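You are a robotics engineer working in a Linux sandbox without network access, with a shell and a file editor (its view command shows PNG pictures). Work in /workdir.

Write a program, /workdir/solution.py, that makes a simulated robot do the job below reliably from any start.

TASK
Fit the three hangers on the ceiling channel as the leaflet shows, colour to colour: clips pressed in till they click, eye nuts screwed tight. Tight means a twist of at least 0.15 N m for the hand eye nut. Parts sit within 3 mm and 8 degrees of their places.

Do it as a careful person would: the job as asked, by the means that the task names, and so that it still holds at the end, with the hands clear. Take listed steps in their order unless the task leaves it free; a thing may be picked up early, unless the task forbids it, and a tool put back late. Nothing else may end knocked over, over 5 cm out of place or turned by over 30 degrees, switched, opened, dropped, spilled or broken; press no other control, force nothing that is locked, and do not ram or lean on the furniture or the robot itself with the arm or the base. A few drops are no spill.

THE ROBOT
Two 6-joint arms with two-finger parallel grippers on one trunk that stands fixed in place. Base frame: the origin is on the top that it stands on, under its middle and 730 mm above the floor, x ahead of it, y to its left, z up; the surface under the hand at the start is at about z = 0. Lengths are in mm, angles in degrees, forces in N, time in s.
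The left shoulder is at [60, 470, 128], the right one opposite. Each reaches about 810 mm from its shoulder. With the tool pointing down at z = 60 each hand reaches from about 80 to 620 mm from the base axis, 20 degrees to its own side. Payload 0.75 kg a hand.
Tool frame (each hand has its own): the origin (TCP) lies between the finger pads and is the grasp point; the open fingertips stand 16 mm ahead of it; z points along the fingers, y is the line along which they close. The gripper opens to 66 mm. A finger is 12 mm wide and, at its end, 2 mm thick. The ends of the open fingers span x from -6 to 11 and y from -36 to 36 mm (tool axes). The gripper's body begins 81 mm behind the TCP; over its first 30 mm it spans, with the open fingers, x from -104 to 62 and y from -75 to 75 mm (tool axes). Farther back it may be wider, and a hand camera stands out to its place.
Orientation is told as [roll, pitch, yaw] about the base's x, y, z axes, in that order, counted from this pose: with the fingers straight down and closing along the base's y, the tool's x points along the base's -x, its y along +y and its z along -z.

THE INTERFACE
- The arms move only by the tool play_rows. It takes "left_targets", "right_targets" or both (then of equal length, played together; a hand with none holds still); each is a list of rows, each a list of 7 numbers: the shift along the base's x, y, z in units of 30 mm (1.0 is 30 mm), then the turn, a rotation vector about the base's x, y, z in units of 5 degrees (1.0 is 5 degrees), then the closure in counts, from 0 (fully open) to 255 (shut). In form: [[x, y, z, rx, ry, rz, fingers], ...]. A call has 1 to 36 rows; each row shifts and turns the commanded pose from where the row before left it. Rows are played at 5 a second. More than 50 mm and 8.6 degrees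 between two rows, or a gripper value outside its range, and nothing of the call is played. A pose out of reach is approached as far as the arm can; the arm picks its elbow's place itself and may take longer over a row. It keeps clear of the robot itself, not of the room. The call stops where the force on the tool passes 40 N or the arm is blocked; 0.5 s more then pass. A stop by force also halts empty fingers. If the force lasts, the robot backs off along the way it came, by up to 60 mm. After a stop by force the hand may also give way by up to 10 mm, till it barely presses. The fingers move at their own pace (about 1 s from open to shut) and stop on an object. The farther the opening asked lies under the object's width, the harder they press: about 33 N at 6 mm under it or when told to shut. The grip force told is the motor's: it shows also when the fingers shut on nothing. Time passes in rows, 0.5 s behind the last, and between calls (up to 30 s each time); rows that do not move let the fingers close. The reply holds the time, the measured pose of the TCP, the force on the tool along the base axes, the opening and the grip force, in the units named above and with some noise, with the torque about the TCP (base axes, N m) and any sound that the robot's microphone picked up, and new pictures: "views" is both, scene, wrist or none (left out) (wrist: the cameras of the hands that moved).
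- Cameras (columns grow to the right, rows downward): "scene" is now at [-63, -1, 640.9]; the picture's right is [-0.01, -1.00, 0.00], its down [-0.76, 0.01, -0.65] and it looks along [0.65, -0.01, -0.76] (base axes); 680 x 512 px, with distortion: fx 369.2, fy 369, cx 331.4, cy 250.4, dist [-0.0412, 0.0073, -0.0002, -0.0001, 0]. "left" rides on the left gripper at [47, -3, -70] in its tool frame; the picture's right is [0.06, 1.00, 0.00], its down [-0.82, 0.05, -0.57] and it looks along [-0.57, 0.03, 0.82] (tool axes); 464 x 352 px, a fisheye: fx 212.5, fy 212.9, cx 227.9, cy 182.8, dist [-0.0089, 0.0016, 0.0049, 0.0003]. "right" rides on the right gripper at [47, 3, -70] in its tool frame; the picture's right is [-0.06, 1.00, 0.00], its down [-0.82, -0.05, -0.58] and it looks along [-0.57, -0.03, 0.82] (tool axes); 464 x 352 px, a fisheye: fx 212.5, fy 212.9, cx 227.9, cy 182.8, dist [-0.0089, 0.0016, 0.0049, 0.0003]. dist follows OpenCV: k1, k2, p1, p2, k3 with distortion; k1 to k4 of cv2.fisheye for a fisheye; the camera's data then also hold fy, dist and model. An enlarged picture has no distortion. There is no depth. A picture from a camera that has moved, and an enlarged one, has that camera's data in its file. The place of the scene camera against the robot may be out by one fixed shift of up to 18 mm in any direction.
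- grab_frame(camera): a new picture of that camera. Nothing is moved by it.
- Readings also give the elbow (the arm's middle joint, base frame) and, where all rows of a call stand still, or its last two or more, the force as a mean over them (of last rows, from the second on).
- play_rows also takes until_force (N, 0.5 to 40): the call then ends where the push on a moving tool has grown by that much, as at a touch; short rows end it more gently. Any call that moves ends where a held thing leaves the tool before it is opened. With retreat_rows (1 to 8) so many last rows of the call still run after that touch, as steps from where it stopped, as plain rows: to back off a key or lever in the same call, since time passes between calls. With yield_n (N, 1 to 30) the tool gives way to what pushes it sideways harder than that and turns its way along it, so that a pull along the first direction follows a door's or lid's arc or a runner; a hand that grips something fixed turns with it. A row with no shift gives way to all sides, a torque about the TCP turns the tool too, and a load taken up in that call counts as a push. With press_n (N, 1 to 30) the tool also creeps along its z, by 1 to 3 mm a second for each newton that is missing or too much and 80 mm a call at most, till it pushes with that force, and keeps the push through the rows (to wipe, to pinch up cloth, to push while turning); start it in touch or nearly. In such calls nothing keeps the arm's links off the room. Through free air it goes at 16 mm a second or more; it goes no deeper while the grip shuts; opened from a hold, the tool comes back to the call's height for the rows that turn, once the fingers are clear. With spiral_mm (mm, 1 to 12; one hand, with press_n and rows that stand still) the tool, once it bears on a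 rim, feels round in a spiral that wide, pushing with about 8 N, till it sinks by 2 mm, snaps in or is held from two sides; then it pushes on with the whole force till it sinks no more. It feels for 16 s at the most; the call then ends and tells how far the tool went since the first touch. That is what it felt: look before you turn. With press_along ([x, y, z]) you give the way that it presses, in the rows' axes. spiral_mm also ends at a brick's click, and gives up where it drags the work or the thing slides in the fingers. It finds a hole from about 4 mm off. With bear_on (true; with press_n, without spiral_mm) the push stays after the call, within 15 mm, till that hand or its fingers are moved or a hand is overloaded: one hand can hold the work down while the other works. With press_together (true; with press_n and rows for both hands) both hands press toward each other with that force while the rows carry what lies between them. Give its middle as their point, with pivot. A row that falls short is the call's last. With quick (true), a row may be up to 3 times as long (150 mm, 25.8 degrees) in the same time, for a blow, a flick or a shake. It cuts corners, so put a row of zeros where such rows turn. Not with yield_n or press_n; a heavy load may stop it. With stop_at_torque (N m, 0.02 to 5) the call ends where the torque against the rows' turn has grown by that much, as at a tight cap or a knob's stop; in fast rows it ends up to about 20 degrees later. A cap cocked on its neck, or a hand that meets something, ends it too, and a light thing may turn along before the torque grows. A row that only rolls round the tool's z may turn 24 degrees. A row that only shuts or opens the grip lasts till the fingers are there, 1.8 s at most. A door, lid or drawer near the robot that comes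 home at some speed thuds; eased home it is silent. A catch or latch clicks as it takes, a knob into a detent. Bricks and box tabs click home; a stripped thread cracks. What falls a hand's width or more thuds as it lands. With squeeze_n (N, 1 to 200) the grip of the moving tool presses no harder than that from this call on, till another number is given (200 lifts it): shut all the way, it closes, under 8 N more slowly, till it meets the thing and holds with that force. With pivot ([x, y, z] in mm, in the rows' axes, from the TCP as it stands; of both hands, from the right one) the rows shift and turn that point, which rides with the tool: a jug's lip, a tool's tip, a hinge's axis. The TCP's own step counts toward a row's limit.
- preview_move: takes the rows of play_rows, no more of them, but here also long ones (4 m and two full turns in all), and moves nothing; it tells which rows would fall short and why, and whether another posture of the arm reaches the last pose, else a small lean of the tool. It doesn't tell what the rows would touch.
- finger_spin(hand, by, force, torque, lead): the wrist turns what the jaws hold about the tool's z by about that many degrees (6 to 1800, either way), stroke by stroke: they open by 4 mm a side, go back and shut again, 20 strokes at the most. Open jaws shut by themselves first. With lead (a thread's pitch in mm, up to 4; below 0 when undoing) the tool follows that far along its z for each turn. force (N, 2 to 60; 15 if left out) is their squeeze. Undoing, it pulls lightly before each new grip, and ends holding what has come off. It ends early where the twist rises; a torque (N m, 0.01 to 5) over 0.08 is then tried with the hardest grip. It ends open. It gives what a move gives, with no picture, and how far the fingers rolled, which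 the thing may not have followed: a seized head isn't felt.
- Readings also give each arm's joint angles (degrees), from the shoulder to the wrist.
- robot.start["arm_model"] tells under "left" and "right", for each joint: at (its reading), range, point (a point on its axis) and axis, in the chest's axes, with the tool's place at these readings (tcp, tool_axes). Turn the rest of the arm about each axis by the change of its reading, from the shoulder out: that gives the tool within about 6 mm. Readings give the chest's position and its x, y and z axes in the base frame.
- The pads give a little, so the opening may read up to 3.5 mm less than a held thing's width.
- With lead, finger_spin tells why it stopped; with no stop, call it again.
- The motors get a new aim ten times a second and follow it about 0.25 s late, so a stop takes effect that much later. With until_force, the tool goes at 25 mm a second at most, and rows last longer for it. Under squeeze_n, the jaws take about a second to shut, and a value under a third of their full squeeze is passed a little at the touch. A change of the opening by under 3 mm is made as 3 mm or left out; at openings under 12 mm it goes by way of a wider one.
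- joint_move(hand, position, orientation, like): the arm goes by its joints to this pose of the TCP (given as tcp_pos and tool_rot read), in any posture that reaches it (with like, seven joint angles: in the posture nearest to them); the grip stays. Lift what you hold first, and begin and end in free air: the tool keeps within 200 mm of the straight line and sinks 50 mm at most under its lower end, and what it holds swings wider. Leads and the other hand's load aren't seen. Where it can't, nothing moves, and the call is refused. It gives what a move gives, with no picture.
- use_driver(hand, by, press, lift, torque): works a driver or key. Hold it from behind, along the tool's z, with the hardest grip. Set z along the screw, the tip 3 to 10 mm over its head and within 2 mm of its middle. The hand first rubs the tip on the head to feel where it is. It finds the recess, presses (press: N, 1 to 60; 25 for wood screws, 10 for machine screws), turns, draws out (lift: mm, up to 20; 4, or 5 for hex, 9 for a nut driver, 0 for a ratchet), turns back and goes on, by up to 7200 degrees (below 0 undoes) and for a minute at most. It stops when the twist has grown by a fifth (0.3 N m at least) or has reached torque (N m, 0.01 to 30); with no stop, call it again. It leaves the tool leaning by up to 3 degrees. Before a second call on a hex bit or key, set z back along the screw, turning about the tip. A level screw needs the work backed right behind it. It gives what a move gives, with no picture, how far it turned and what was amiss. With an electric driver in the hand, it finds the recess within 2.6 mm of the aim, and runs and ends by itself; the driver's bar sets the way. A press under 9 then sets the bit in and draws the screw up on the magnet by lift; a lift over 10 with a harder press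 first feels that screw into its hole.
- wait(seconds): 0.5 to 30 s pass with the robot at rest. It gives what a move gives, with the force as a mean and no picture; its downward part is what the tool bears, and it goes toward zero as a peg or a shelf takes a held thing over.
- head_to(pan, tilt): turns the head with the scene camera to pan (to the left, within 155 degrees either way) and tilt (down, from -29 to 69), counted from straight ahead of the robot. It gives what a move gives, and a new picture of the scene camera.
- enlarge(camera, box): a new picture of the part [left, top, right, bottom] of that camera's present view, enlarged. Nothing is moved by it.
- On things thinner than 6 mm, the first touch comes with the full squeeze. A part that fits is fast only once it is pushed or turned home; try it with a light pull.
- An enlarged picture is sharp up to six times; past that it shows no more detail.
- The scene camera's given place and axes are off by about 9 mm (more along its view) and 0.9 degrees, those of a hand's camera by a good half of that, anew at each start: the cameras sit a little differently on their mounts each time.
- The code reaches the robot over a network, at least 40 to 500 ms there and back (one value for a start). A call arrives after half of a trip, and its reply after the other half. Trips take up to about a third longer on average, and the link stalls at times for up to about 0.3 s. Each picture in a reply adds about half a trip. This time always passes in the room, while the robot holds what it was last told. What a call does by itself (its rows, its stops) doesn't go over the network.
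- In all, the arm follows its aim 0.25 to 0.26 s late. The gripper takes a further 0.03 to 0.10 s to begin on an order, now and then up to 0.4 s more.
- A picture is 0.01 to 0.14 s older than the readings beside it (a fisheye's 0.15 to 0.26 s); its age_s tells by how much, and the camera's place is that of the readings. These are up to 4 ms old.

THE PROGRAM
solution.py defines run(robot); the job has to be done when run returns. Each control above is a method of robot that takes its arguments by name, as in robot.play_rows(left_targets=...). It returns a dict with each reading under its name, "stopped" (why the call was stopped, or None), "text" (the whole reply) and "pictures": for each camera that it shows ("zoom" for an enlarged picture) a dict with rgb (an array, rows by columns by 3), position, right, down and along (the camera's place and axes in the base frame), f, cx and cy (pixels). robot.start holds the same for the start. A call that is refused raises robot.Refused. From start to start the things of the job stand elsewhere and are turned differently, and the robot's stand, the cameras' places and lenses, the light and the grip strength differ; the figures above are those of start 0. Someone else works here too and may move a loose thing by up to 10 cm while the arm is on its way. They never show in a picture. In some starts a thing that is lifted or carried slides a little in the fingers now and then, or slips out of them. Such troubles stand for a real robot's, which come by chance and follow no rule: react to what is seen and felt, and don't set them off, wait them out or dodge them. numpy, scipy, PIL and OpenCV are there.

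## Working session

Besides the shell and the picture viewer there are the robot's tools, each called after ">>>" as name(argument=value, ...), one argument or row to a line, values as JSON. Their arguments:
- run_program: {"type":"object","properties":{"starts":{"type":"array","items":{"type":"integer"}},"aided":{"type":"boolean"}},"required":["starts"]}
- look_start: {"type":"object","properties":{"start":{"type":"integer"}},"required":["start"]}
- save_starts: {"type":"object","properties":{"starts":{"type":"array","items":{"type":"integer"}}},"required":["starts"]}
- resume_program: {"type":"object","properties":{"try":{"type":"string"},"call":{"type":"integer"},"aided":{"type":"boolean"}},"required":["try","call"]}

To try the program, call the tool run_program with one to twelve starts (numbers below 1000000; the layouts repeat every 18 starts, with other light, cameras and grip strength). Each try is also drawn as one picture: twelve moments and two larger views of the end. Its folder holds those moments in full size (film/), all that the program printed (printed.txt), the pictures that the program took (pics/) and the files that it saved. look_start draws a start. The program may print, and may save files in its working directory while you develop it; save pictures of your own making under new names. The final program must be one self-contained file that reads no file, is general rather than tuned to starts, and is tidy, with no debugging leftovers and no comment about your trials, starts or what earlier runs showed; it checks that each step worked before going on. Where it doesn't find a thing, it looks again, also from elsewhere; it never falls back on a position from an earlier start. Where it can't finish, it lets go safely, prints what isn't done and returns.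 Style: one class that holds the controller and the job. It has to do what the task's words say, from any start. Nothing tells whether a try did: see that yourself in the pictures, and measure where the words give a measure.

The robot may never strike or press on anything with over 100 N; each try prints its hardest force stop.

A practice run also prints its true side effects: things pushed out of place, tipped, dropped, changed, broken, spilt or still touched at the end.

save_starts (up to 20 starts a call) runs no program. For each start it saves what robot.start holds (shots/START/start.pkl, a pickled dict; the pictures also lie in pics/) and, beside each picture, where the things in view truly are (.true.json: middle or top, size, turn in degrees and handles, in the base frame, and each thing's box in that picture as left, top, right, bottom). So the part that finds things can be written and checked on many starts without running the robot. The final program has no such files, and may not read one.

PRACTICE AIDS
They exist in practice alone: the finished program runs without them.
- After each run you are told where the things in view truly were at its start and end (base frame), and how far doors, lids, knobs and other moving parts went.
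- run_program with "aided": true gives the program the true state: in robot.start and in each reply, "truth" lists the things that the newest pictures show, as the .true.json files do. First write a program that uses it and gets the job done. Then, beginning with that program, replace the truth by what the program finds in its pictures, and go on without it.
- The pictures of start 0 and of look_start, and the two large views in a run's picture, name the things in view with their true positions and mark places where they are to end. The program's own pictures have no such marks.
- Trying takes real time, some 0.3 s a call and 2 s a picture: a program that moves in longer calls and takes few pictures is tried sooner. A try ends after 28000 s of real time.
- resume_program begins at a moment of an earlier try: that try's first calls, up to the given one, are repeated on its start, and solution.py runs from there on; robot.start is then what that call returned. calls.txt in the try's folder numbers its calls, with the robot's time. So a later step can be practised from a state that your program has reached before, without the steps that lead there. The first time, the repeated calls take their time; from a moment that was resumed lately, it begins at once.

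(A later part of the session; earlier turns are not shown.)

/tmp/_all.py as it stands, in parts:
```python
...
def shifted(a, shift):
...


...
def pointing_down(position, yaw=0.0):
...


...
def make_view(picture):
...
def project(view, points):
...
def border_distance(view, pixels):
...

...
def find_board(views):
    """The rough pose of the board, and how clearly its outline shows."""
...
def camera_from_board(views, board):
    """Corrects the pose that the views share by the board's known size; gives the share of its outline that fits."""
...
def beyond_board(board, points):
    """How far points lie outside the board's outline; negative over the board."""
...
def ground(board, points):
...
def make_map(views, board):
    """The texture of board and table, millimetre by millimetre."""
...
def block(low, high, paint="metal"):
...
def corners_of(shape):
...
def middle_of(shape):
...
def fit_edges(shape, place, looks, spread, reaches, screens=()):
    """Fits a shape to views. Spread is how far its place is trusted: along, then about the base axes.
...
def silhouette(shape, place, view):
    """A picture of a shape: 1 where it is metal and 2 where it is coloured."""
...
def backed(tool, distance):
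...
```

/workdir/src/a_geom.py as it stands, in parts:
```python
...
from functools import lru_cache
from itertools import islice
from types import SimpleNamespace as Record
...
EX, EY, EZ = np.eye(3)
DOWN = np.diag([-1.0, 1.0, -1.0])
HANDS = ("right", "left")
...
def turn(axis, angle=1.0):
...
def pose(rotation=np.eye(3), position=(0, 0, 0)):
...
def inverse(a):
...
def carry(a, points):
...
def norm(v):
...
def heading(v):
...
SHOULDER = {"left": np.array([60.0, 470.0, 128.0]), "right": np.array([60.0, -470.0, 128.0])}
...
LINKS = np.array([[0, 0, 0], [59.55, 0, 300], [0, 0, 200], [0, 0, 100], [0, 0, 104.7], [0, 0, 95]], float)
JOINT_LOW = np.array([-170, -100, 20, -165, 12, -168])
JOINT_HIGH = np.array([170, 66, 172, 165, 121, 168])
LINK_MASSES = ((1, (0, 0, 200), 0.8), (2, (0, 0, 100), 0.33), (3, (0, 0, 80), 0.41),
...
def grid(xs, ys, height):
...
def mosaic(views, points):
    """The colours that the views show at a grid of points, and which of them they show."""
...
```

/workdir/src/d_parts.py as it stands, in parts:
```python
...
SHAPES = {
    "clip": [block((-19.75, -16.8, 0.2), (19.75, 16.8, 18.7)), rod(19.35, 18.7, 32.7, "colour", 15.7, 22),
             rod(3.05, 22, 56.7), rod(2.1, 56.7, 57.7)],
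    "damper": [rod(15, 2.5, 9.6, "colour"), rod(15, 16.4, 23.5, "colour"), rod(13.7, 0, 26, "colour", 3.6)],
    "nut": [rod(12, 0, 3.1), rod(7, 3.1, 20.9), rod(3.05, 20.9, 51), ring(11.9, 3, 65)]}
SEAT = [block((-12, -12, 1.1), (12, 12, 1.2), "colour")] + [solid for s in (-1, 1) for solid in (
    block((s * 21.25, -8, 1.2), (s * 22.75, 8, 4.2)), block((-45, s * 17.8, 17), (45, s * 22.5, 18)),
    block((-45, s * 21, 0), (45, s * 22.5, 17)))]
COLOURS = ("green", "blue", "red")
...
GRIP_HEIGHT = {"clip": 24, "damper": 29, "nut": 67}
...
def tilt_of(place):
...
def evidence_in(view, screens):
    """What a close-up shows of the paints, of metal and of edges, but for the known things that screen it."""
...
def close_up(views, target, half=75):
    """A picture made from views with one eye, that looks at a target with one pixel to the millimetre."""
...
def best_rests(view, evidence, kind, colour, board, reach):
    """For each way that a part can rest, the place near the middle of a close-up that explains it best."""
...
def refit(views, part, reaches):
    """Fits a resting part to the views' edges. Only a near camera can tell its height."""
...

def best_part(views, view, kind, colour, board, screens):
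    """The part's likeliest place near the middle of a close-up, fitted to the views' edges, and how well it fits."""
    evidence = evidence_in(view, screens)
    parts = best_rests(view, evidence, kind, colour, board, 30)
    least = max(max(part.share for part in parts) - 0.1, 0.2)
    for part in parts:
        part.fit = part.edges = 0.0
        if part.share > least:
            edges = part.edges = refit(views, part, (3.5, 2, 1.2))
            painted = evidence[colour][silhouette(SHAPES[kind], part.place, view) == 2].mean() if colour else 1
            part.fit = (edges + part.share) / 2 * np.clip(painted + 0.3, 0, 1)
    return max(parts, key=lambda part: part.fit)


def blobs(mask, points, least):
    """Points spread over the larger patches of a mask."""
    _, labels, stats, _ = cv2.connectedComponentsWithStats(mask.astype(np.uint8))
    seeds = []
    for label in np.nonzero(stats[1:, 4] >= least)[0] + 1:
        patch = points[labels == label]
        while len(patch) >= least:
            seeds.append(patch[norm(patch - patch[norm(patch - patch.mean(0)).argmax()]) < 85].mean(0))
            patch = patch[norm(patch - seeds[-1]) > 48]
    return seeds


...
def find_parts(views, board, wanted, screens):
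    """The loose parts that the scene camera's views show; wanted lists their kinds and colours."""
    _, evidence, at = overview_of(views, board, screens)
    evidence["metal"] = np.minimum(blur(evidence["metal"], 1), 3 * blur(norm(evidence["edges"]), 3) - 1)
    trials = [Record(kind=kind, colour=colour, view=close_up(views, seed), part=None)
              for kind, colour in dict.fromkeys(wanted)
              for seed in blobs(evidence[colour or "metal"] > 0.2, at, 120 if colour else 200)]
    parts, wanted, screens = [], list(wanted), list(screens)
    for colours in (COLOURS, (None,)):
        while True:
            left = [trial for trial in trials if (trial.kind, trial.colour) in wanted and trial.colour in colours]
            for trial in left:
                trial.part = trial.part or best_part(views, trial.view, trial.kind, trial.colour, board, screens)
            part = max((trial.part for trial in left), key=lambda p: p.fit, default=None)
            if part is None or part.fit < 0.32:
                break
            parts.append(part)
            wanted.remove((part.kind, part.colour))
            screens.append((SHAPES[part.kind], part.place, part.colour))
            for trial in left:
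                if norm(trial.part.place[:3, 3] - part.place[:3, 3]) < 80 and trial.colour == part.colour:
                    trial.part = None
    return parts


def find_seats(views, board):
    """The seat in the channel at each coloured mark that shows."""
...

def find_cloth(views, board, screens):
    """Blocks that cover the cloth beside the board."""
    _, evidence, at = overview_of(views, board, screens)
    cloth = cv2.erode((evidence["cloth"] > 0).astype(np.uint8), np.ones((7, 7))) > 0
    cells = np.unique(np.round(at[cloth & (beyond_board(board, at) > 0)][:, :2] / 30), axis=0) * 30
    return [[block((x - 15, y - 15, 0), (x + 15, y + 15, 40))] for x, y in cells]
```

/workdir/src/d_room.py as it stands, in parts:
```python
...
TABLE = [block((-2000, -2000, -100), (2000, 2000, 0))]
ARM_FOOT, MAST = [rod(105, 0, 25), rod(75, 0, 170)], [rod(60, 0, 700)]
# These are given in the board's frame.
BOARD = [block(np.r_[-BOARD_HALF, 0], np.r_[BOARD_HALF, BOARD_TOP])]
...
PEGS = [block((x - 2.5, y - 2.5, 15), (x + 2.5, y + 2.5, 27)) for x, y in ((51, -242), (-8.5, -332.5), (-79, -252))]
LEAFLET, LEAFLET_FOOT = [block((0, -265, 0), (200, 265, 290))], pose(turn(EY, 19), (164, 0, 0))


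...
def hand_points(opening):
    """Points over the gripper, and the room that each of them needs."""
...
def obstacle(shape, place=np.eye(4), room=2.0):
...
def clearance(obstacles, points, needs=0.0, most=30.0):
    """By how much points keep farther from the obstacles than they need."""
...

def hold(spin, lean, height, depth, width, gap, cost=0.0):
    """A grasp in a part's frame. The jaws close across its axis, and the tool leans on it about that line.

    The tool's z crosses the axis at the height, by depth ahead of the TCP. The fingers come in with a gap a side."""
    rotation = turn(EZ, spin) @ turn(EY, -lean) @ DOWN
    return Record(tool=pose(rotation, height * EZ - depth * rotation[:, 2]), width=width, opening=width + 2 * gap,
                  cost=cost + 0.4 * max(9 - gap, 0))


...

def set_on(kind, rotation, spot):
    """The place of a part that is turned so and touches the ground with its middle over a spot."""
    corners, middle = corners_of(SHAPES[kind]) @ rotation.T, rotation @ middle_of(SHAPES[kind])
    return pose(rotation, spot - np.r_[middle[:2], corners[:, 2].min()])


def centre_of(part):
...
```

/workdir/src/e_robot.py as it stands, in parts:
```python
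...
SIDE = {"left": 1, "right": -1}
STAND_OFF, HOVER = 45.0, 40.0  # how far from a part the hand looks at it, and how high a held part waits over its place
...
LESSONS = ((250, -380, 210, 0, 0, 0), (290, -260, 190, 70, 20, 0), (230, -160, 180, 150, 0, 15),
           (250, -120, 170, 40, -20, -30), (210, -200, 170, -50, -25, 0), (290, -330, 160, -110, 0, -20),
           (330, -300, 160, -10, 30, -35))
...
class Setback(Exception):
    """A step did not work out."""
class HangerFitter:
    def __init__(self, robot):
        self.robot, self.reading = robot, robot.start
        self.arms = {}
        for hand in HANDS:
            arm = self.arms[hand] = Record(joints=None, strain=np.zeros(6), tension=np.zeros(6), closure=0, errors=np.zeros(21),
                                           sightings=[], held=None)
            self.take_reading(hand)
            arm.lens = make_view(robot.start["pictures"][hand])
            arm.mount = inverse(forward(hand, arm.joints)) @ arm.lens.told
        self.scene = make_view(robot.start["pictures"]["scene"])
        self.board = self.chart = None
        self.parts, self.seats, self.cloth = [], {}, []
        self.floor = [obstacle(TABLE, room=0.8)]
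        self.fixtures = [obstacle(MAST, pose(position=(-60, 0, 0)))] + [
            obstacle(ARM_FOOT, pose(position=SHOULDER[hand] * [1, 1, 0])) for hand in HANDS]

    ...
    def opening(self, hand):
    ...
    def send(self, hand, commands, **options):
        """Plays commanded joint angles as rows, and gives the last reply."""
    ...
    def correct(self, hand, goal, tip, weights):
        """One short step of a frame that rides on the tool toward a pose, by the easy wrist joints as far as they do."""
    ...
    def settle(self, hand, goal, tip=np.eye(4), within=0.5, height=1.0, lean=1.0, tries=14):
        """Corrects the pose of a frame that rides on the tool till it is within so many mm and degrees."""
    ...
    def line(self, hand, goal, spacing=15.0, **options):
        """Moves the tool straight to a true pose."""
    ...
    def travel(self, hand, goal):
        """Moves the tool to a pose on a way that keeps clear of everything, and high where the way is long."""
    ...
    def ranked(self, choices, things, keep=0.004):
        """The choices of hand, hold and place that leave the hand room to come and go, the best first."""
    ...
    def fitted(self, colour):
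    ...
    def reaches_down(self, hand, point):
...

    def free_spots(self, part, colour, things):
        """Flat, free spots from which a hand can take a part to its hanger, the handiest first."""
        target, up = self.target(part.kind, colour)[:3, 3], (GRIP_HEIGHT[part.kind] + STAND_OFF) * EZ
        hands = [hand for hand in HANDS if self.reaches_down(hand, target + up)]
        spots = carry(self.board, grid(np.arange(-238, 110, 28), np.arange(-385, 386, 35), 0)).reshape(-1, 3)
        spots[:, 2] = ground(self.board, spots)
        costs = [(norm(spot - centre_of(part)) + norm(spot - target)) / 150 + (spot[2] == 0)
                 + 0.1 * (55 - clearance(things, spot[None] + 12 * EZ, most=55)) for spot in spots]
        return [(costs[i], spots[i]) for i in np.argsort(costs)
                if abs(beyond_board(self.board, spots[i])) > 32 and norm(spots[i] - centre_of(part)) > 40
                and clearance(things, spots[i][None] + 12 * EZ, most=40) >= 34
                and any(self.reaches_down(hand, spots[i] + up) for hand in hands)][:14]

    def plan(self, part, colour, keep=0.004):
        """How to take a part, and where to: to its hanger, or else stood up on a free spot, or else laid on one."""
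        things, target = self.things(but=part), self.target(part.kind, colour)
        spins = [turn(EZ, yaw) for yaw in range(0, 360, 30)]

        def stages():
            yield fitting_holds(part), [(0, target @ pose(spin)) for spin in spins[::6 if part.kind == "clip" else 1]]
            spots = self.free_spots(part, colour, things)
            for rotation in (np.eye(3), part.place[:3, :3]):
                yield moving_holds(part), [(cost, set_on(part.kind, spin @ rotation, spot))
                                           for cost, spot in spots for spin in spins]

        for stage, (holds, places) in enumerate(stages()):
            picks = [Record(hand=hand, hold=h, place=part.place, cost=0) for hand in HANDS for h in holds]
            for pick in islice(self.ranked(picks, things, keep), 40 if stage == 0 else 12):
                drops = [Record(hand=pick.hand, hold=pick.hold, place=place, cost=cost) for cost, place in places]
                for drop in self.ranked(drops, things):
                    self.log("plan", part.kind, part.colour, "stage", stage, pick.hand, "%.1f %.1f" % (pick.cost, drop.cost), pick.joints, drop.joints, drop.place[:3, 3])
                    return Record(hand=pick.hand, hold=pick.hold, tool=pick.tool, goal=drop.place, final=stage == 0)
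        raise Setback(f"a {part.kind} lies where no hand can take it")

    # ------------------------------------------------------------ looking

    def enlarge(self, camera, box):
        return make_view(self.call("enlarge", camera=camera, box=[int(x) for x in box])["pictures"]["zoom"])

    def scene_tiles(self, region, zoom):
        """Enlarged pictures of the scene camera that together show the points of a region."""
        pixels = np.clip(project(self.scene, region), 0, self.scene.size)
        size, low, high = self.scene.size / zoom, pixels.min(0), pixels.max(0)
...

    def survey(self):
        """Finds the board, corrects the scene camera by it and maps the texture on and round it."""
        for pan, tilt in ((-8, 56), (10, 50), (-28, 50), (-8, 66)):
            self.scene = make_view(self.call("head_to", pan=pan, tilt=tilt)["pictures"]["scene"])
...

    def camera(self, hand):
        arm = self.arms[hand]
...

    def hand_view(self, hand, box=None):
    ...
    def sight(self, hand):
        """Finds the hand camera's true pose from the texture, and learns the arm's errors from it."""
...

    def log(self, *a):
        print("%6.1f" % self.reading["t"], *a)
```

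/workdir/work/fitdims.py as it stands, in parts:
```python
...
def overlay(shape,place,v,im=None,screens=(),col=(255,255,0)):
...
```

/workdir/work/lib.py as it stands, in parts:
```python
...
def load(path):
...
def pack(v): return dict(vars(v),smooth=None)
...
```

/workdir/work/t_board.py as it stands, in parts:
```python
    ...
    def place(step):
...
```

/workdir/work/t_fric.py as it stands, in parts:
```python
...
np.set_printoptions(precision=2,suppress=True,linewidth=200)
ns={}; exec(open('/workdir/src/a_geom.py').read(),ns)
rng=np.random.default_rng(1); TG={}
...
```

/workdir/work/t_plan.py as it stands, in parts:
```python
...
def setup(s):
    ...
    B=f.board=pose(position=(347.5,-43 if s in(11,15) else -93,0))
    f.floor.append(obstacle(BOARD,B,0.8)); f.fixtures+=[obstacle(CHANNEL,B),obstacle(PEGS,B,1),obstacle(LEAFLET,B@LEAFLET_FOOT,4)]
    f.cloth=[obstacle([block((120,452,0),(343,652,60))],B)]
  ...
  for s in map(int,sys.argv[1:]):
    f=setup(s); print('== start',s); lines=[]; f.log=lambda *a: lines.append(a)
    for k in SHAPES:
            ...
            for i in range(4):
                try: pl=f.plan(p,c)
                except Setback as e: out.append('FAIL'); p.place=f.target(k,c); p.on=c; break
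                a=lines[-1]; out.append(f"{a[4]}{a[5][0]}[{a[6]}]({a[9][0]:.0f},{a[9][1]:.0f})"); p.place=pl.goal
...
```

View /workdir/work/a.png

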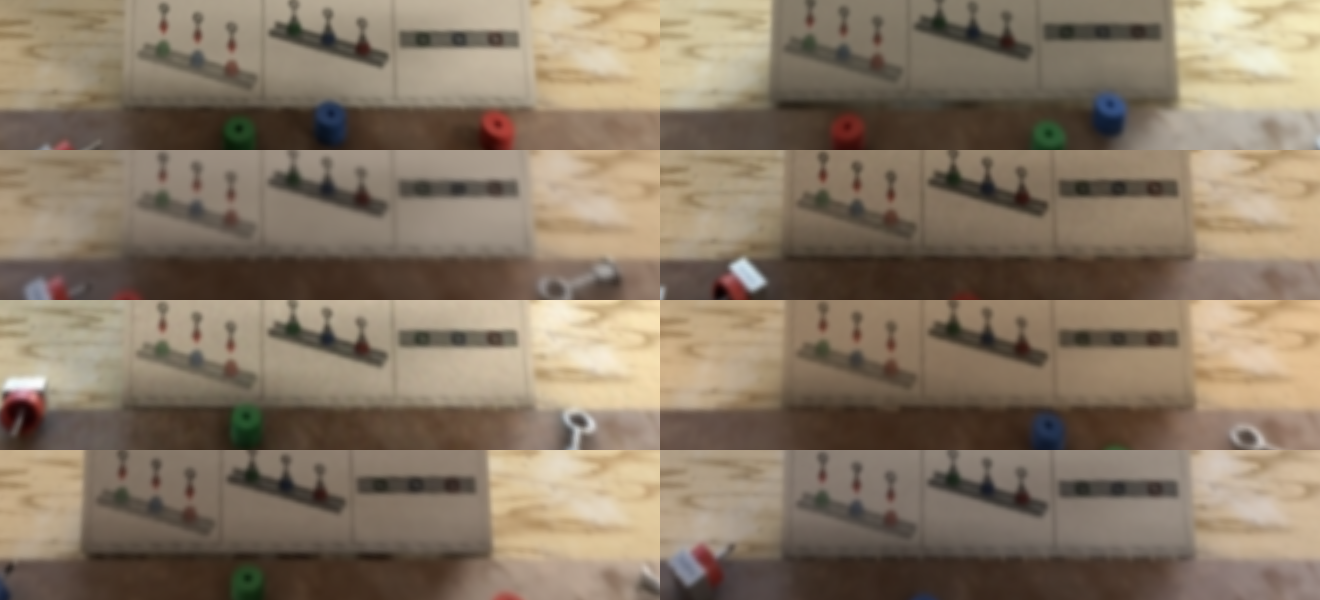

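```bash
cd /workdir; python3 - <<'E'
s=open('src/a_geom.py').read()
s=s.replace("JOINT_LOW = np.array([-170, -100, 20, -165, 12, -168])\nJOINT_HIGH = np.array([170, 66, 172, 165, 121, 168])","JOINT_LOW = np.array([-170, -100, 20, -165, 12, -171])\nJOINT_HIGH = np.array([170, 67, 172, 165, 122, 171])")
open('src/a_geom.py','w').write(s)
s=open('src/d_parts.py').read()
s=s.replace('''def find_cloth(''','''def find_leaflet(view, board):
    """The pose of the foot of the leaflet that leans back behind the board; it is less yellow than the table."""
    foot = board @ pose(turn(EY, 19), (BOARD_HALF[0] + 2, 0, 0))
    colours = np.log(mosaic([view], carry(foot, grid(np.arange(30, 90), np.arange(-340, 341), 0)[..., ::-1]))[0] + 6)
    yellow = np.median(colours @ [0, 1.3, -1], 0)
    score = np.convolve(yellow, np.r_[[1] * 20, [-1] * 20, [0] * 371, [-1] * 20, [1] * 20], "valid")
    return foot @ pose(position=(score.argmax() - len(score) // 2) * EY)


def find_cloth(''')
open('src/d_parts.py','w').write(s)
s=open('src/d_room.py').read()
s=s.replace("LEAFLET, LEAFLET_FOOT = [block((0, -265, 0), (200, 265, 290))], pose(turn(EY, 19), (164, 0, 0))\n","")
s=s.replace("# These are given in the board's frame.","LEAFLET = [block((0, -215, 0), (200, 215, 290))]\n# These are given in the board's frame.")
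a=s.index('def hold(spin'); b=s.index('def set_on')
s=s[:a]+'''def hold(spin, lean, height, depth, width, gap, flip=0, cost=0.0):
    """A grasp in a part's frame. The jaws close across its axis, and the tool leans on it about that line.

    The tool's z crosses the axis at the height, by depth ahead of the TCP. The fingers come in with a gap a side."""
    rotation = turn(EZ, spin) @ turn(EY, -lean) @ DOWN @ turn(EZ, flip)
    return Record(tool=pose(rotation, height * EZ - depth * rotation[:, 2]), width=width, opening=width + 2 * gap,
                  cost=cost + 0.4 * max(9 - gap, 0))


def fitting_holds(part):
    """The grasps from above in which a standing part can be fitted."""
    if tilt_of(part.place) > 12:
        return []
    if part.kind == "clip":
        return [hold(spin, 0, 18, 6, 40, gap) for gap in (9, 5) for spin in (90, 270)]
    if part.kind == "damper":
        return [hold(spin, 0, 20, 9, 30, gap) for gap in (10, 5) for spin in range(0, 360, 20)]
    return [hold(spin, 0, 65, 2, 6, 12) for spin in (0, 180)]


def moving_holds(part):
    """The grasps in which a part can be stood up or carried elsewhere. Of each list of values the first is the best."""
    standing, level = tilt_of(part.place) < 30, heading(-part.place[2, :3])
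    if part.kind == "nut" and standing:
        spins, leans, heights, depths = (0, 180), (0, 25), (65,), (2,)
    elif part.kind == "nut":
        spins, leans, heights, depths = (level,), (62, 56, 68, 50, 80, 97, 112), (37, 42, 31, 26), (7, 9, 10.5, 11.5, 12.5)
    elif standing:
        spins, leans, heights, depths = range(0, 360, 90 if part.kind == "clip" else 30), (0, 20, 40), (18,), (6,)
    else:
        spins = (90 * round(level / 90),) if part.kind == "clip" else (level,)
        leans, heights, depths = (45, 52, 38, 60, 70, 81, 96, 110), (15,), (6, 12, 17)
    holds = []
    for spin, flip, gap in product(spins, (0, 180), (10, 5)):
        width = {"clip": 40 if spin % 180 else 38, "damper": 30, "nut": 6}[part.kind]
        for values in product(*map(enumerate, (leans, heights, depths))):
            ranks, (lean, height, depth) = zip(*values)
            holds.append(hold(spin, lean, height, depth, width, gap, flip, 0.6 * sum(ranks)))
    return holds


def stands_up(grasp):
    """Whether the gripper keeps off the ground when the part in this grasp stands."""
    points, needs = hand_points(int(grasp.opening))
    return (carry(grasp.tool, points)[:, 2] - needs).min() > 1


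'''+s[b:]
open('src/d_room.py','w').write(s)
s=open('src/a_geom.py').read()
s=s.replace("from itertools import islice","from itertools import islice, product")
open('src/a_geom.py','w').write(s)

s=open('src/e_robot.py').read()
s=s.replace("obstacle(TABLE, room=0.8)","obstacle(TABLE, room=0.4)")
a=s.index('    def free_spots'); b=s.index('    # ------------------------------------------------------------ looking')
s=s[:a]+'''    def free_spots(self, part, colour, things):
        """Flat, free spots from which a hand can take a part to its hanger, each with its cost."""
        target, up = self.target(part.kind, colour)[:3, 3], (GRIP_HEIGHT[part.kind] + STAND_OFF) * EZ
        hands = [hand for hand in HANDS if self.reaches_down(hand, target + up)]
        spots = []
        for spot in carry(self.board, grid(np.arange(-238, 110, 28), np.arange(-385, 386, 35), 0)).reshape(-1, 3):
            spot[2] = ground(self.board, spot)
            room, way = clearance(things, spot[None] + 12 * EZ, most=55), norm(spot - centre_of(part))
            reach = min((norm(spot - SHOULDER[h]) for h in hands if self.reaches_down(h, spot + up)), default=None)
            if reach and abs(beyond_board(self.board, spot)) > 32 and room > 34 and way > 40:
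                spots.append(((way + norm(spot - target)) / 150 + max(reach - 500, 0) / 60 + 0.1 * (55 - room), spot))
        return sorted(spots, key=lambda each: each[0])[:24]

    def plan(self, part, colour, keep=0.004, things=None):
        """How to take a part, and where to: to its hanger, or else stood up on a free spot, or else laid on one."""
        things, looks_ahead = things or self.things(but=part), things is not None
        target, spins = self.target(part.kind, colour), [turn(EZ, yaw) for yaw in range(0, 360, 30)]

        def stages():
            yield fitting_holds(part), [(0, target @ pose(spin)) for spin in spins[::6 if part.kind == "clip" else 1]]
            spots, holds = self.free_spots(part, colour, things), moving_holds(part)
            for rotation, usable in ((np.eye(3), list(filter(stands_up, holds))), (part.place[:3, :3], holds)):
                yield usable, [(cost, set_on(part.kind, spin @ rotation, spot)) for cost, spot in spots for spin in spins]

        for stage, (holds, places) in enumerate(islice(stages(), 2 if looks_ahead else 3)):
            picks = [Record(hand=hand, hold=grasp, place=part.place, cost=0) for hand in HANDS for grasp in holds]
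            for pick in islice(self.ranked(picks, things, keep), 40 if stage == 0 else 12):
                drops = [Record(hand=pick.hand, hold=pick.hold, place=place, cost=cost) for cost, place in places]
                for drop in islice(self.ranked(drops, things), 30):
                    if stage < 2 or self.plan(Record(kind=part.kind, place=drop.place), colour, things=things):
                        self.log("plan", part.kind, colour, "stage", stage, pick.hand, "%.1f %.1f" % (pick.cost, drop.cost), pick.joints, drop.joints, drop.place[:3, 3])
                        return Record(hand=pick.hand, hold=pick.hold, tool=pick.tool, goal=drop.place, final=stage == 0)
        return None

'''+s[b:]
open('src/e_robot.py','w').write(s)
s=open('work/t_plan.py').read()
s=s.replace("obstacle(LEAFLET,B@LEAFLET_FOOT,4)","obstacle(LEAFLET,find_leaflet(f.scene,B),4)").replace("obstacle(BOARD,B,0.8)","obstacle(BOARD,B,0.4)")
s=s.replace("""                try: pl=f.plan(p,c)
                except Setback as e: out""","""                pl=f.plan(p,c)
                if pl is None: out""").replace("print('== start',s)","print('== start',s,carry(inverse(f.board),find_leaflet(f.scene,f.board)[:3,3]))")
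open('work/t_plan.py','w').write(s)
E
cd work; (python3 t_plan.py 0 1 2 3 4 5 6 7 8 > p1.txt &  python3 t_plan.py 9 10 11 12 13 14 15 16 17 > p2.txt; wait); cat p1.txt p2.txt | grep -E "==|FAIL| 2[rl]| 1[rl].* 1[rl]|\[[6-9]\.|\[1[0-9]\."
```

```text
== start 0 [164.5  15.    0. ]
   nut blue 2r[4.6 6.8](394,-175) 1r[7.0 5.0](362,-128) 0r[0.5 0.5](278,-93) 0.9s
== start 1 [164.5  38.    0. ]
== start 2 [164.5  -9.    0. ]
   nut green 2r[4.7 7.7](401,-196) 1r[4.2 6.1](362,-128) 0r[0.5 0.7](278,17) 1.2s
   nut red 1r[6.0 5.3](390,-268) 0r[0.4 0.3](278,-203) 0.3s
== start 3 [164.5   2.    0. ]
   nut green 2r[5.0 6.7](124,-95) 1r[2.0 4.5](110,-23) 0r[0.8 0.7](278,17) 2.1s
   nut red 1r[6.6 5.2](390,-268) 0r[0.4 0.4](278,-203) 0.5s
== start 4 [164.5 -12.    0. ]
   nut green 2r[7.3 9.7](158,-167) 1r[8.2 5.0](110,-163) 0r[0.7 0.7](278,17) 1.9s
   nut blue 2r[5.3 7.3](344,-300) 1r[2.1 4.3](362,-198) 0r[0.4 0.5](278,-93) 1.1s
   nut red 2r[5.1 6.3](457,-267) 1r[4.1 4.1](390,-233) 0r[0.4 0.4](278,-203) 1.7s
== start 5 [164.5  -3.    0. ]
   nut blue 1r[8.4 6.6](278,-408) 0r[0.6 0.5](278,-93) 0.5s
== start 6 [164.5  43.    0. ]
   clip green 1l[7.5 5.9](222,187) 0l[1.1 0.5](278,17) 0.3s
   nut green 2r[6.6 6.9](175,-130) 1r[2.3 4.8](110,-93) 0r[0.8 0.7](278,17) 2.8s
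   nut red 2r[4.6 5.1](362,-239) 1r[1.8 3.5](362,-198) 0r[0.4 0.4](278,-203) 1.2s
== start 7 [164.5  49.    0. ]
== start 8 [164.5  -8.    0. ]
== start 9 [164.5   6.    0. ]
   nut green 2r[7.6 10.3](166,-206) 1r[4.7 5.1](138,-163) 0r[0.7 0.6](278,17) 2.5s
   nut red 2r[4.9 6.7](372,-303) 1r[1.2 3.0](362,-198) 0r[0.5 0.5](278,-203) 3.4s
== start 10 [164.5 -14.    0. ]
== start 11 [164.5 -17.    0. ]
   clip red 2l[3.6 7.7](352,19) 1r[1.0 2.5](362,-113) 0r[0.8 0.5](278,-153) 0.6s
== start 12 [164.5 -15.    0. ]
   nut green FAIL 1.0s
== start 13 [164.5  12.    0. ]
   nut green 2r[5.4 7.0](171,-72) 1r[1.4 3.4](110,-58) 0r[0.6 0.5](278,17) 1.4s
   nut blue FAIL 0.5s
== start 14 [164.5   1.    0. ]
   clip red 2l[3.1 6.5](360,-87) 1l[1.6 4.1](362,-23) 0r[0.7 0.6](278,-203) 0.6s
   nut blue 2r[4.0 6.2](323,-208) 1r[6.2 5.6](390,-163) 0r[0.4 0.4](278,-93) 3.2s
   nut red 1r[9.6 5.8](362,-268) 0r[0.6 0.4](278,-203) 0.5s
== start 15 [164.5  -6.    0. ]
   nut green 2r[3.7 5.5](152,63) 1l[2.5 4.5](110,-8) 0l[0.8 0.5](278,67) 1.1s
== start 16 [164.5   2.    0. ]
   clip blue 2l[2.9 7.0](143,-51) 1r[2.0 4.0](110,12) 0r[0.9 0.8](278,-93) 0.8s
== start 17 [164.5 -12.    0. ]
   nut green 2r[4.0 5.2](329,-176) 1r[3.1 5.4](362,-128) 0r[0.5 0.7](278,17) 1.4s
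   nut red 1r[7.1 5.6](334,-338) 0r[0.4 0.4](278,-203) 0.2s
```

```bash
cd /workdir; python3 - <<'E'
s=open('src/e_robot.py').read()
a=s.index('    def survey(self)'); b=s.index('    def camera(self')
s=s[:a]+'''    def scene_views(self, board):
        region = carry(board, grid(np.linspace(-280, 215, 9), np.linspace(-500, 540, 15), 0)).reshape(-1, 3)
        return self.scene_tiles(region, 1000 / self.scene.focal[0])

    def survey(self):
        """Finds the board and the marks, corrects the scene camera by the board and maps the texture on and round it."""
        for pan, tilt in ((-8, 56), (10, 50), (-28, 50), (-8, 66)):
            self.scene = make_view(self.call("head_to", pan=pan, tilt=tilt)["pictures"]["scene"])
            board, clearness = find_board([self.scene])
            views = self.scene_views(board) if clearness > 0.3 else None
            if views and camera_from_board(views, board) > 0.75:
                self.seats = find_seats(views, board)
                if len(self.seats) == len(COLOURS):
                    break
        else:
            raise Setback("the channel with its three marks is not to be seen")
        self.scene.pose, self.board, self.chart = views[0].pose, board, make_map(views, board)
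        self.floor.append(obstacle(BOARD, board, 0.4))
        self.fixtures += [obstacle(CHANNEL, board), obstacle(PEGS, board, 1.5),
                          obstacle(LEAFLET, find_leaflet(self.scene, board), 4)]
        self.scan(views)

    def screens(self, parts):
        """The known things that are not to be taken for a loose part in a picture."""
        feet = [([rod(105, 0, 150)], pose(position=SHOULDER[hand] * [1, 1, 0]), None) for hand in HANDS]
        marks = [(SEAT[:1], seat, colour) for colour, seat in self.seats.items()]
        return [(CHANNEL, self.board, None)] + feet + marks + [(SHAPES[p.kind], p.place, p.colour) for p in parts]

    def missing(self, parts):
        wanted = [(kind, None if kind == "nut" else colour) for kind in SHAPES for colour in COLOURS]
        for part in parts:
            wanted.remove((part.kind, part.colour))
        return wanted

    def scan(self, views):
        """Finds the loose parts and the cloth anew."""
        fitted = [part for part in self.parts if part.on]
        self.parts = fitted + find_parts(views, self.board, self.missing(fitted), self.screens(fitted))
        self.cloth = [obstacle(shape) for shape in find_cloth(views, self.board, self.screens(self.parts))]
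        self.log("scan", [(p.kind, p.colour, centre_of(p).round().tolist(), round(tilt_of(p.place)), round(p.fit, 2)) for p in self.parts if not p.on])

'''+s[b:]
a=s.index('    def log(self')
s=s[:a]+'''    def close_view(self, hand, points, margin=8.0):
        """An enlarged picture of the hand camera that shows points and so many mm round them."""
        lens = self.arms[hand].lens
        lens.pose = self.camera(hand)
        pixels = project(lens, points)
        low, high = pixels.min(0), pixels.max(0)
        half = (high - low).max() / 2 + margin * lens.focal[0] / norm(points - lens.pose[:3, 3]).min()
        half = np.clip(half, 40, 130)
        middle = np.clip((low + high) / 2, half, lens.size - half)
        return self.hand_view(hand, np.r_[middle - half, middle + half])

    def inspect(self, hand, part):
        """Finds a part's place anew from near by."""
        self.sight(hand)
        view = self.close_view(hand, carry(part.place, corners_of(SHAPES[part.kind])), 18)
        others = self.screens([other for other in self.parts if other is not part])
        found = best_part([view] + part.views, close_up([view], centre_of(part)), part.kind, part.colour, self.board, others, part.place)
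        self.log("inspect", part.kind, centre_of(found) - centre_of(part), "tilt %.1f fit %.2f edges %.2f" % (tilt_of(found.place), found.fit, found.edges), view=view, shapes=[(SHAPES[part.kind], found.place)])
        if found.fit < 0.36:
            raise Setback(f"the {part.kind} is no longer where it was seen")
        part.place = found.place

    def measure_grip(self, hand):
        """Finds how the held part sits between the fingers."""
        part, tool = self.arms[hand].held, self.tool(hand)
        shape = SHAPES[part.kind]
        view = self.close_view(hand, carry(tool @ part.grip, corners_of(shape)))
        view.pose = inverse(tool) @ view.pose
        trials = [fit_edges(shape, part.grip, [view], np.array([spread, 0.5, spread, 1, 2 * spread, 1]), reaches)
                  for spread, reaches in ((0.7, (1.2, 0.8, 0.5)), (4, (5, 3, 2, 1.2, 0.8, 0.5)))]
        grip, share = trials[1] if trials[1][1] > trials[0][1] + 0.08 else trials[0]
        self.log("grip", gap(part.grip, trials[0][0]), gap(part.grip, trials[1][0]), "%.2f %.2f" % (trials[0][1], trials[1][1]), view=view, shapes=[(shape, grip)])
        part.grip = grip

    # ------------------------------------------------------------ handling

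    def park(self, hand):
        self.travel(hand, pointing_down((270, 540 * SIDE[hand], 280)))

    def learn(self, hand):
        """Looks at the texture from several poses, which tells where the hand truly is."""
        mirror = np.array([1, -SIDE[hand], 1])
        for x, y, z, yaw, roll, pitch in LESSONS:
            yaw, roll = yaw * mirror[1], roll * mirror[1]
            self.travel(hand, pose(turn(EZ, yaw) @ turn((roll, pitch, 0)) @ DOWN, mirror * (x, y, z)))
            self.sight(hand)
        if len(self.arms[hand].sightings) < 4:
            raise Setback(f"the {hand} hand's camera does not find its place")

    def use(self, hand):
        """Makes a hand the working one, with the other out of its way."""
        if self.working != hand:
            if self.working:
                self.park(self.working)
            self.working = hand
            if len(self.arms[hand].sightings) < 4:
                self.learn(hand)

    def approach(self, part, colour):
        """Brings a hand before a part, and gives the plan that still holds when it has looked from there."""
        plan = self.plan(part, colour)
        for _ in range(4):
            if plan is None:
                raise Setback(f"a {part.kind} lies where no hand can take it")
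            hand, ready = plan.hand, backed(plan.tool, STAND_OFF)
            self.use(hand)
            self.grip(hand, plan.hold.opening)
            self.travel(hand, ready)
            self.inspect(hand, part)
            plan = self.plan(part, colour, keep=0.1)
            if plan and plan.hand == hand:
                step = gap(ready, backed(plan.tool, STAND_OFF))
                if norm(step[:3]) < 14 and norm(step[3:]) < 14:
                    return plan
        raise Setback(f"the {part.kind} does not show in one place")

    def pick(self, part, plan):
        hand, arm = plan.hand, self.arms[plan.hand]
        self.grip(hand, plan.hold.opening)
        self.line(hand, backed(plan.tool, 26))
        self.settle(hand, backed(plan.tool, 26), within=1.5, height=3, lean=2, tries=3)
        self.line(hand, backed(plan.tool, 3), pace=0.3)
        self.settle(hand, plan.tool, within=0.7, height=0.7, lean=1.2, tries=7)
        part.grip = inverse(plan.hold.tool)
        part.grip[[0, 2], 3] += carry(inverse(self.tool(hand)), plan.tool[:3, 3])[[0, 2]]
        self.grip(hand, 0)
        self.log("closed", self.opening(hand), self.reading[hand + "_grasp_force"], gap(self.tool(hand), plan.tool))
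        arm.held, part.width = part, plan.hold.width
        self.check_hold(hand)
        self.line(hand, shifted(self.tool(hand), HOVER * EZ), pace=0.4)
        self.check_hold(hand)

    def check_hold(self, hand):
        part = self.arms[hand].held
        if not -4.5 < self.opening(hand) - part.width < 2.5:
            raise Setback(f"the {part.kind} is not between the fingers as it should be")

    def bring(self, hand, place):
        """Carries the held part to a place in the air, and measures how it is held there."""
        part = self.arms[hand].held
        self.travel(hand, place @ inverse(part.grip))
        self.check_hold(hand)
        self.sight(hand)
        self.measure_grip(hand)

    def lower(self, hand, goal, push, beyond=0.0, step=2.0, within=0.5):
        """Lowers the held part in short steps, till it is beyond its place or meets a push; gives the height left."""
        arm, weights = self.arms[hand], 1 / np.array([within, within, 1, 1, 1, 1])
        free, last = [], np.inf
        for _ in range(60):
            left = (self.tool(hand) @ arm.held.grip)[2, 3] - goal[2, 3]
            force = self.reading[hand + "_force"][2]
            if last - left > 0.5 * step:
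                free.append((force, arm.strain, arm.tension))
            self.log("  lower", gap(goal, self.tool(hand) @ arm.held.grip), self.reading[hand + "_force"], arm.strain, self.reading["text"][-150:] if "sound" in self.reading["text"].lower() or "click" in self.reading["text"].lower() else "")
            if left < 0.3 - beyond or force - np.median([f[0] for f in free]) > push:
                break
            last = left
            if self.correct(hand, shifted(goal, max(left - step, -beyond - 0.5) * EZ), arm.held.grip, weights)["stopped"]:
                break
        arm.ease = free[len(free) // 2][1:]
        return left

    def ease(self, hand):
        """Ends a push."""
        arm = self.arms[hand]
        strain, arm.tension = arm.ease
        self.send(hand, np.linspace(arm.joints + arm.strain, arm.joints + strain, 4)[1:])

    def release(self, hand, opening):
        arm = self.arms[hand]
        part, arm.held = arm.held, None
        part.place, part.views = self.tool(hand) @ part.grip, []
        self.grip(hand, opening)
        self.line(hand, backed(self.tool(hand), STAND_OFF), pace=0.3)

    def set_down(self, part, plan):
        hand = plan.hand
        self.bring(hand, shifted(plan.goal, HOVER * EZ))
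        self.line(hand, shifted(plan.goal, 9 * EZ) @ inverse(part.grip), pace=0.4)
        self.lower(hand, plan.goal, 3, beyond=3, within=1.5)
        self.ease(hand)
        self.release(hand, plan.hold.opening)
        part.place = shifted(part.place, (plan.goal[2, 3] - part.place[2, 3]) * EZ)

    def log(self, *a, **k):
        pass
'''
s=s.replace("        self.parts, self.seats, self.cloth = [], {}, []\n","        self.parts, self.seats, self.cloth, self.working = [], {}, [], None\n")
open('src/e_robot.py','w').write(s)

s=open('src/d_parts.py').read()
a=s.index('def best_part'); b=s.index('def blobs')
s=s[:a]+'''def best_part(views, view, kind, colour, board, screens, known=None):
    """The part's likeliest place near the middle of a close-up, fitted to the views' edges, and how well it fits."""
    evidence = evidence_in(view, screens)
    parts = best_rests(view, evidence, kind, colour, board, 30)
    most = max(part.share for part in parts)
    if known is not None:
        parts.append(Record(kind=kind, colour=colour, on=None, share=most, place=known))
    for part in parts:
        part.fit = part.edges = 0.0
        if part.share > max(most - 0.1, 0.2):
            edges = part.edges = refit(views, part, (3.5, 2, 1.2))
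            painted = evidence[colour][silhouette(SHAPES[kind], part.place, view) == 2].mean() if colour else 1
            part.fit = (edges + part.share) / 2 * np.clip(painted + 0.3, 0, 1)
    return max(parts, key=lambda part: part.fit)


'''+s[b:]
s=s.replace('''            parts.append(part)
            wanted.remove''','''            parts.append(part)
            middle = carry(part.place, middle_of(SHAPES[part.kind]))
            part.views = [max(views, key=lambda view: border_distance(view, project(view, middle)))]
            wanted.remove''')
open('src/d_parts.py','w').write(s)
E
cat > work/dev.py <<'E'
import sys,os; sys.path.insert(0,'/workdir/work')
from fitdims import *
class Dev(HangerFitter):
    ncall=0; npic=0
    def call(self,name,**a):
        self.ncall+=1
        return super().call(name,**a)
    def log(self,*a,view=None,shapes=()):
        tag=''
        if view is not None:
            self.npic+=1; im=view.rgb.copy()
            for sh,pl in shapes: overlay(sh,pl,view,im)
            tag='o%03d'%self.npic; cv2.imwrite(tag+'.jpg',im[...,::-1])
            pickle.dump((pack(view),shapes),open(tag+'.pkl','wb'))
        print('%4d %6.1f'%(self.ncall,self.reading['t']),*a,tag,flush=True)
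    def save(self,name):
        d={k:v for k,v in vars(self).items() if k not in('robot','reading')}
        pickle.dump(d,open(f'ck_{name}.pkl','wb')); print('CHECKPOINT',name,self.ncall)
    @classmethod
    def restore(cls,robot,path):
        s=cls.__new__(cls); vars(s).update(pickle.load(open('/workdir/runs/'+path,'rb'))); s.robot=robot; s.reading=robot.start
        return s
E
cat > solution.py <<'E'
import sys; sys.path.insert(0,'/workdir/work')
from dev import *
def run(robot):
    s=Dev(robot)
    for h in HANDS: s.park(h)
    s.survey()
    part=[p for p in s.parts if (p.kind,p.colour)==('clip','green')][0]
    for i in range(3):
        plan=s.approach(part,'green'); s.save('ready%d'%i)
        s.pick(part,plan)
        if plan.final: break
        s.set_down(part,plan)
    s.plan_=plan
    s.save('held')
E
```

```text
(no output)
```

>>> run_program(
  starts=[0],
)

```text
start 0: the program crashed; ended at 99 s after 40 calls; force stops 0; side effects: none; picture: runs/013_start0/film.png
truly, at the start (base frame, mm): rubber damper middle [464.0, -3.0, 28.0], turned -147.0 degrees; rubber damper middle [481.0, -89.0, 28.0], turned 97.0 degrees; rubber damper middle [469.0, -243.0, 28.0], turned 107.0 degrees; hanger clip middle [192.0, 176.0, 36.0], turned 179.0 degrees; hand eye nut middle [226.0, -336.0, 22.0], turned -23.0 degrees; hanger clip middle [402.0, 357.0, 29.0], turned -5.0 degrees; hand eye nut middle [376.0, -440.0, 22.0], turned -175.0 degrees; hanger clip middle [431.0, 144.0, 36.0], turned 39.0 degrees; hand eye nut middle [343.0, -349.0, 22.0], turned -113.0 degrees; orange work t-shirt middle [542.0, 449.0, 44.0], its own corners (two of the hem, then the upper outer ends) [[550.0, 355.0, 4.0], [523.0, 459.0, 2.0],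 [671.0, 368.0, 12.0], [483.0, 380.0, 1.0]], the middle of its top edge [574.0, 559.0, 4.0], 12% lying open; ceiling channel middle [278.0, -93.0, 24.0], turned -90.0 degrees; hanger kit board middle [348.0, -93.0, 14.0], turned -90.0 degrees
truly, at the end (base frame, mm): rubber damper middle [464.0, -3.0, 28.0], turned -147.0 degrees; rubber damper middle [481.0, -89.0, 28.0], turned 97.0 degrees; rubber damper middle [469.0, -243.0, 28.0], turned 107.0 degrees; hanger clip middle [81.0, 168.0, 21.0], turned 33.0 degrees; hand eye nut middle [226.0, -336.0, 22.0], turned -23.0 degrees; hanger clip middle [402.0, 357.0, 29.0], turned -5.0 degrees; hand eye nut middle [376.0, -440.0, 22.0], turned -175.0 degrees; hanger clip middle [431.0, 144.0, 36.0], turned 39.0 degrees; hand eye nut middle [343.0, -349.0, 22.0], turned -113.0 degrees; ceiling channel middle [278.0, -93.0, 24.0], turned -90.0 degrees; hanger kit board middle [348.0, -93.0, 14.0], turned -90.0 degrees
5   -5.97  102.92 -101.89] 
  19   58.9 sight left [-1.86  0.1   0.26  0.16 -0.25  0.03] [-0.38  0.09  0.1   0.01 -0.1   0.08] 
  19   58.9   travel left 1 12.0 [18 18] [ -39.08   -0.34  105.89   10.71   91.65 -146.09] 
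  21   64.3 sight left [ 0.11  0.26  0.4  -0.08 -0.04  0.09] [ 0.01  0.17  0.25 -0.05 -0.03  0.07] 
  21   64.3   travel left 1 12.0 [18 18] [-33.35 -25.26 140.33   2.75  19.05 -41.14] 
  23   71.5 sight left [ 0.7  -0.34 -0.58  0.07 -0.14  0.16] [ 0.31 -0.21 -0.55  0.05 -0.09  0.12] 
  24   73.5   travel left 2 2.0 [18.  14.1] [-49.38 -14.29 145.56 -50.6   30.69 -95.89] 
  26   79.6 sight left [ 0.07  0.48 -0.98 -0.   -0.16  0.09] [ 0.07  0.11 -0.46 -0.04 -0.09  0.04] 
  27   79.6 inspect clip [-0.62  0.25  0.29] tilt 81.6 fit 0.64 edges 0.68 o001
  27   79.6 plan clip green stage 1 left 6.7 2.9 [ -57.39   -4.31  140.97  -41.36   23.28 -108.58] [ -83.63    5.59  145.88  101.94   39.31 -140.69] [209.63 164.62  14.8 ] 
CHECKPOINT ready0 27
  29   84.5   settled 0 [ 0.94 -0.97  1.13 -0.2  -0.93  0.12] 
  37   93.5   settled 6 [ 1.3  -0.88  1.26 -0.77  0.22 -0.03] 
  38   95.0 closed 38.9 33.1 [ 1.57  0.22  0.76 -0.48  0.04 -0.13] 
  39   97.0   travel left 3 2.2 [18 18] [ -83.36   -2.96  143.96   89.14   38.18 -124.05] 
  40   99.1 STOPPED t: 99.1
left_tcp_pos: [149.1, 179.5, 149.0]
left_tool_rot: [-1.6, 32.2, 75.3]
left_force: [-0.4, 0.6, -0.6]
left_moment: [-0.04, 0.0, 0.01]
left_grip_width: 0.0
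left_grasp_force: 23.4
left_joint angles: [59.2, -23.0, 0.0, 134.5, 29.3, 47.5, 118.9]
left_elbow: [28.0, 524.1, 427.0]
right_tcp_pos: [269.7, -539.8, 281.1]
right_tool_rot: [0.3, -0.4, 0.1]
right_force: [0.1, 0.5, 0.0]
right_moment: [0.01 
Traceback (most recent call last):
  File "solution.py", line 12, in run
    s.set_down(part,plan)
    ~~~~~~~~~~^^^^^^^^^^^
  File "/tmp/_all.py", line 1433, in set_down
    self.bring(hand, shifted(plan.goal, HOVER * EZ))
    ~~~~~~~~~~^^^^^^^^^^^^^^^^^^^^^^^^^^^^^^^^^^^^^^
  File "/tmp/_all.py", line 1395, in bring
    self.travel(hand, place @ inverse(part.grip))
    ~~~~~~~~~~~^^^^^^^^^^^^^^^^^^^^^^^^^^^^^^^^^^
  File "/tmp/_all.py", line 1125, in travel
    raise Setback(stopped)
lib.Setback: stopped in row 6 (left hand): the held thing left the tool; the commanded pose is now the measured one
```

```bash
cd /workdir/runs/013_start0; head -24 printed.txt | cut -c1-400; ls . film pics | head -80
```

```text
   0    0.0   travel right 1 12.0 [18 18] [-18.43 -25.15 104.62   0.   100.53 -18.43] 
   1    2.8   travel left 1 12.0 [18 18] [ 18.43 -25.15 104.62   0.   100.53  18.43] 
   9    6.9 scan [('clip', 'red', [419.0, 162.0, 36.0], 81, np.float64(0.76)), ('damper', 'green', [456.0, 16.0, 28.0], 0, np.float64(0.75)), ('damper', 'red', [467.0, -224.0, 28.0], 1, np.float64(0.72)), ('damper', 'blue', [475.0, -70.0, 28.0], 0, np.float64(0.7)), ('clip', 'green', [179.0, 187.0, 36.0], 81, np.float64(0.67)), ('clip', 'blue', [385.0, 375.0, 29.0], 0, np.float64(0.62)), ('nut', N
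   9    6.9 plan clip green stage 1 left 3.2 2.4 [-55.83  -6.96 147.92 -68.66  20.78 -85.28] [-45.98  27.83 101.53 -30.64  86.07 146.13] [209.63 164.62  14.8 ] 
   9    6.9   travel left 1 12.0 [18 18] [-25.35 -28.26 120.31   0.    87.95 -25.35] 
  11   31.7 sight left [-16.9    7.92  -3.06  -0.26  -0.55   4.48] [-0.06 -0.4   0.04  0.04 -0.01  0.42] 
  11   31.7   travel left 1 12.0 [18 18] [-33.36   2.53  96.63 -15.52  94.    41.32] 
  13   37.8 sight left [-4.37 -3.39 -1.69  0.02  0.2   0.33] [-0.01  0.01 -0.02 -0.01  0.   -0.01] 
  13   37.8   travel left 1 12.0 [18 18] [-68.24   3.41  96.43  15.13  82.47  83.77] 
  15   44.2 sight left [ 0.19  0.46 -1.16  0.05  0.04 -0.05] [ 0.05  0.   -0.32 -0.   -0.01 -0.02] 
  15   44.2   travel left 1 12.0 [18 18] [-76.12   2.2  106.02  38.1   62.6  -47.11] 
  17   51.9 sight left [-1.43  1.01 -1.52 -0.09 -0.39  0.09] [-0.52  0.54 -0.94 -0.07 -0.26  0.04] 
  17   51.9   travel left 1 12.0 [18 18] [ -56.1    10.4    91.05   -5.97  102.92 -101.89] 
  19   58.9 sight left [-1.86  0.1   0.26  0.16 -0.25  0.03] [-0.38  0.09  0.1   0.01 -0.1   0.08] 
  19   58.9   travel left 1 12.0 [18 18] [ -39.08   -0.34  105.89   10.71   91.65 -146.09] 
  21   64.3 sight left [ 0.11  0.26  0.4  -0.08 -0.04  0.09] [ 0.01  0.17  0.25 -0.05 -0.03  0.07] 
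  21   64.3   travel left 1 12.0 [18 18] [-33.35 -25.26 140.33   2.75  19.05 -41.14] 
  23   71.5 sight left [ 0.7  -0.34 -0.58  0.07 -0.14  0.16] [ 0.31 -0.21 -0.55  0.05 -0.09  0.12] 
  24   73.5   travel left 2 2.0 [18.  14.1] [-49.38 -14.29 145.56 -50.6   30.69 -95.89] 
  26   79.6 sight left [ 0.07  0.48 -0.98 -0.   -0.16  0.09] [ 0.07  0.11 -0.46 -0.04 -0.09  0.04] 
  27   79.6 inspect clip [-0.62  0.25  0.29] tilt 81.6 fit 0.64 edges 0.68 o001
  27   79.6 plan clip green stage 1 left 6.7 2.9 [ -57.39   -4.31  140.97  -41.36   23.28 -108.58] [ -83.63    5.59  145.88  101.94   39.31 -140.69] [209.63 164.62  14.8 ] 
CHECKPOINT ready0 27
  29   84.5   settled 0 [ 0.94 -0.97  1.13 -0.2  -0.93  0.12] 
.:
calls.txt
ck_ready0.pkl
film
film.png
o001.jpg
o001.pkl
pics
printed.txt
solution.py

film:
00_0s.png
01_6s.png
02_32s.png
03_38s.png
04_44s.png
05_52s.png
06_64s.png
07_72s.png
08_80s.png
09_86s.png
10_97s.png
11_99s.png

pics:
000_left.json
000_left.png
000_right.json
000_right.png
000_scene.json
000_scene.png
004_scene.json
004_scene.png
005_zoom.json
005_zoom.png
006_zoom.json
006_zoom.png
007_zoom.json
007_zoom.png
008_zoom.json
008_zoom.png
009_zoom.json
009_zoom.png
010_zoom.json
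010_zoom.png
013_left.json
013_left.png
016_left.json
016_left.png
019_left.json
019_left.png
022_left.json
022_left.png
025_left.json
025_left.png
028_left.json
028_left.png
031_left.json
031_left.png
035_left.json
035_left.png
036_zoom.json
036_zoom.png
```

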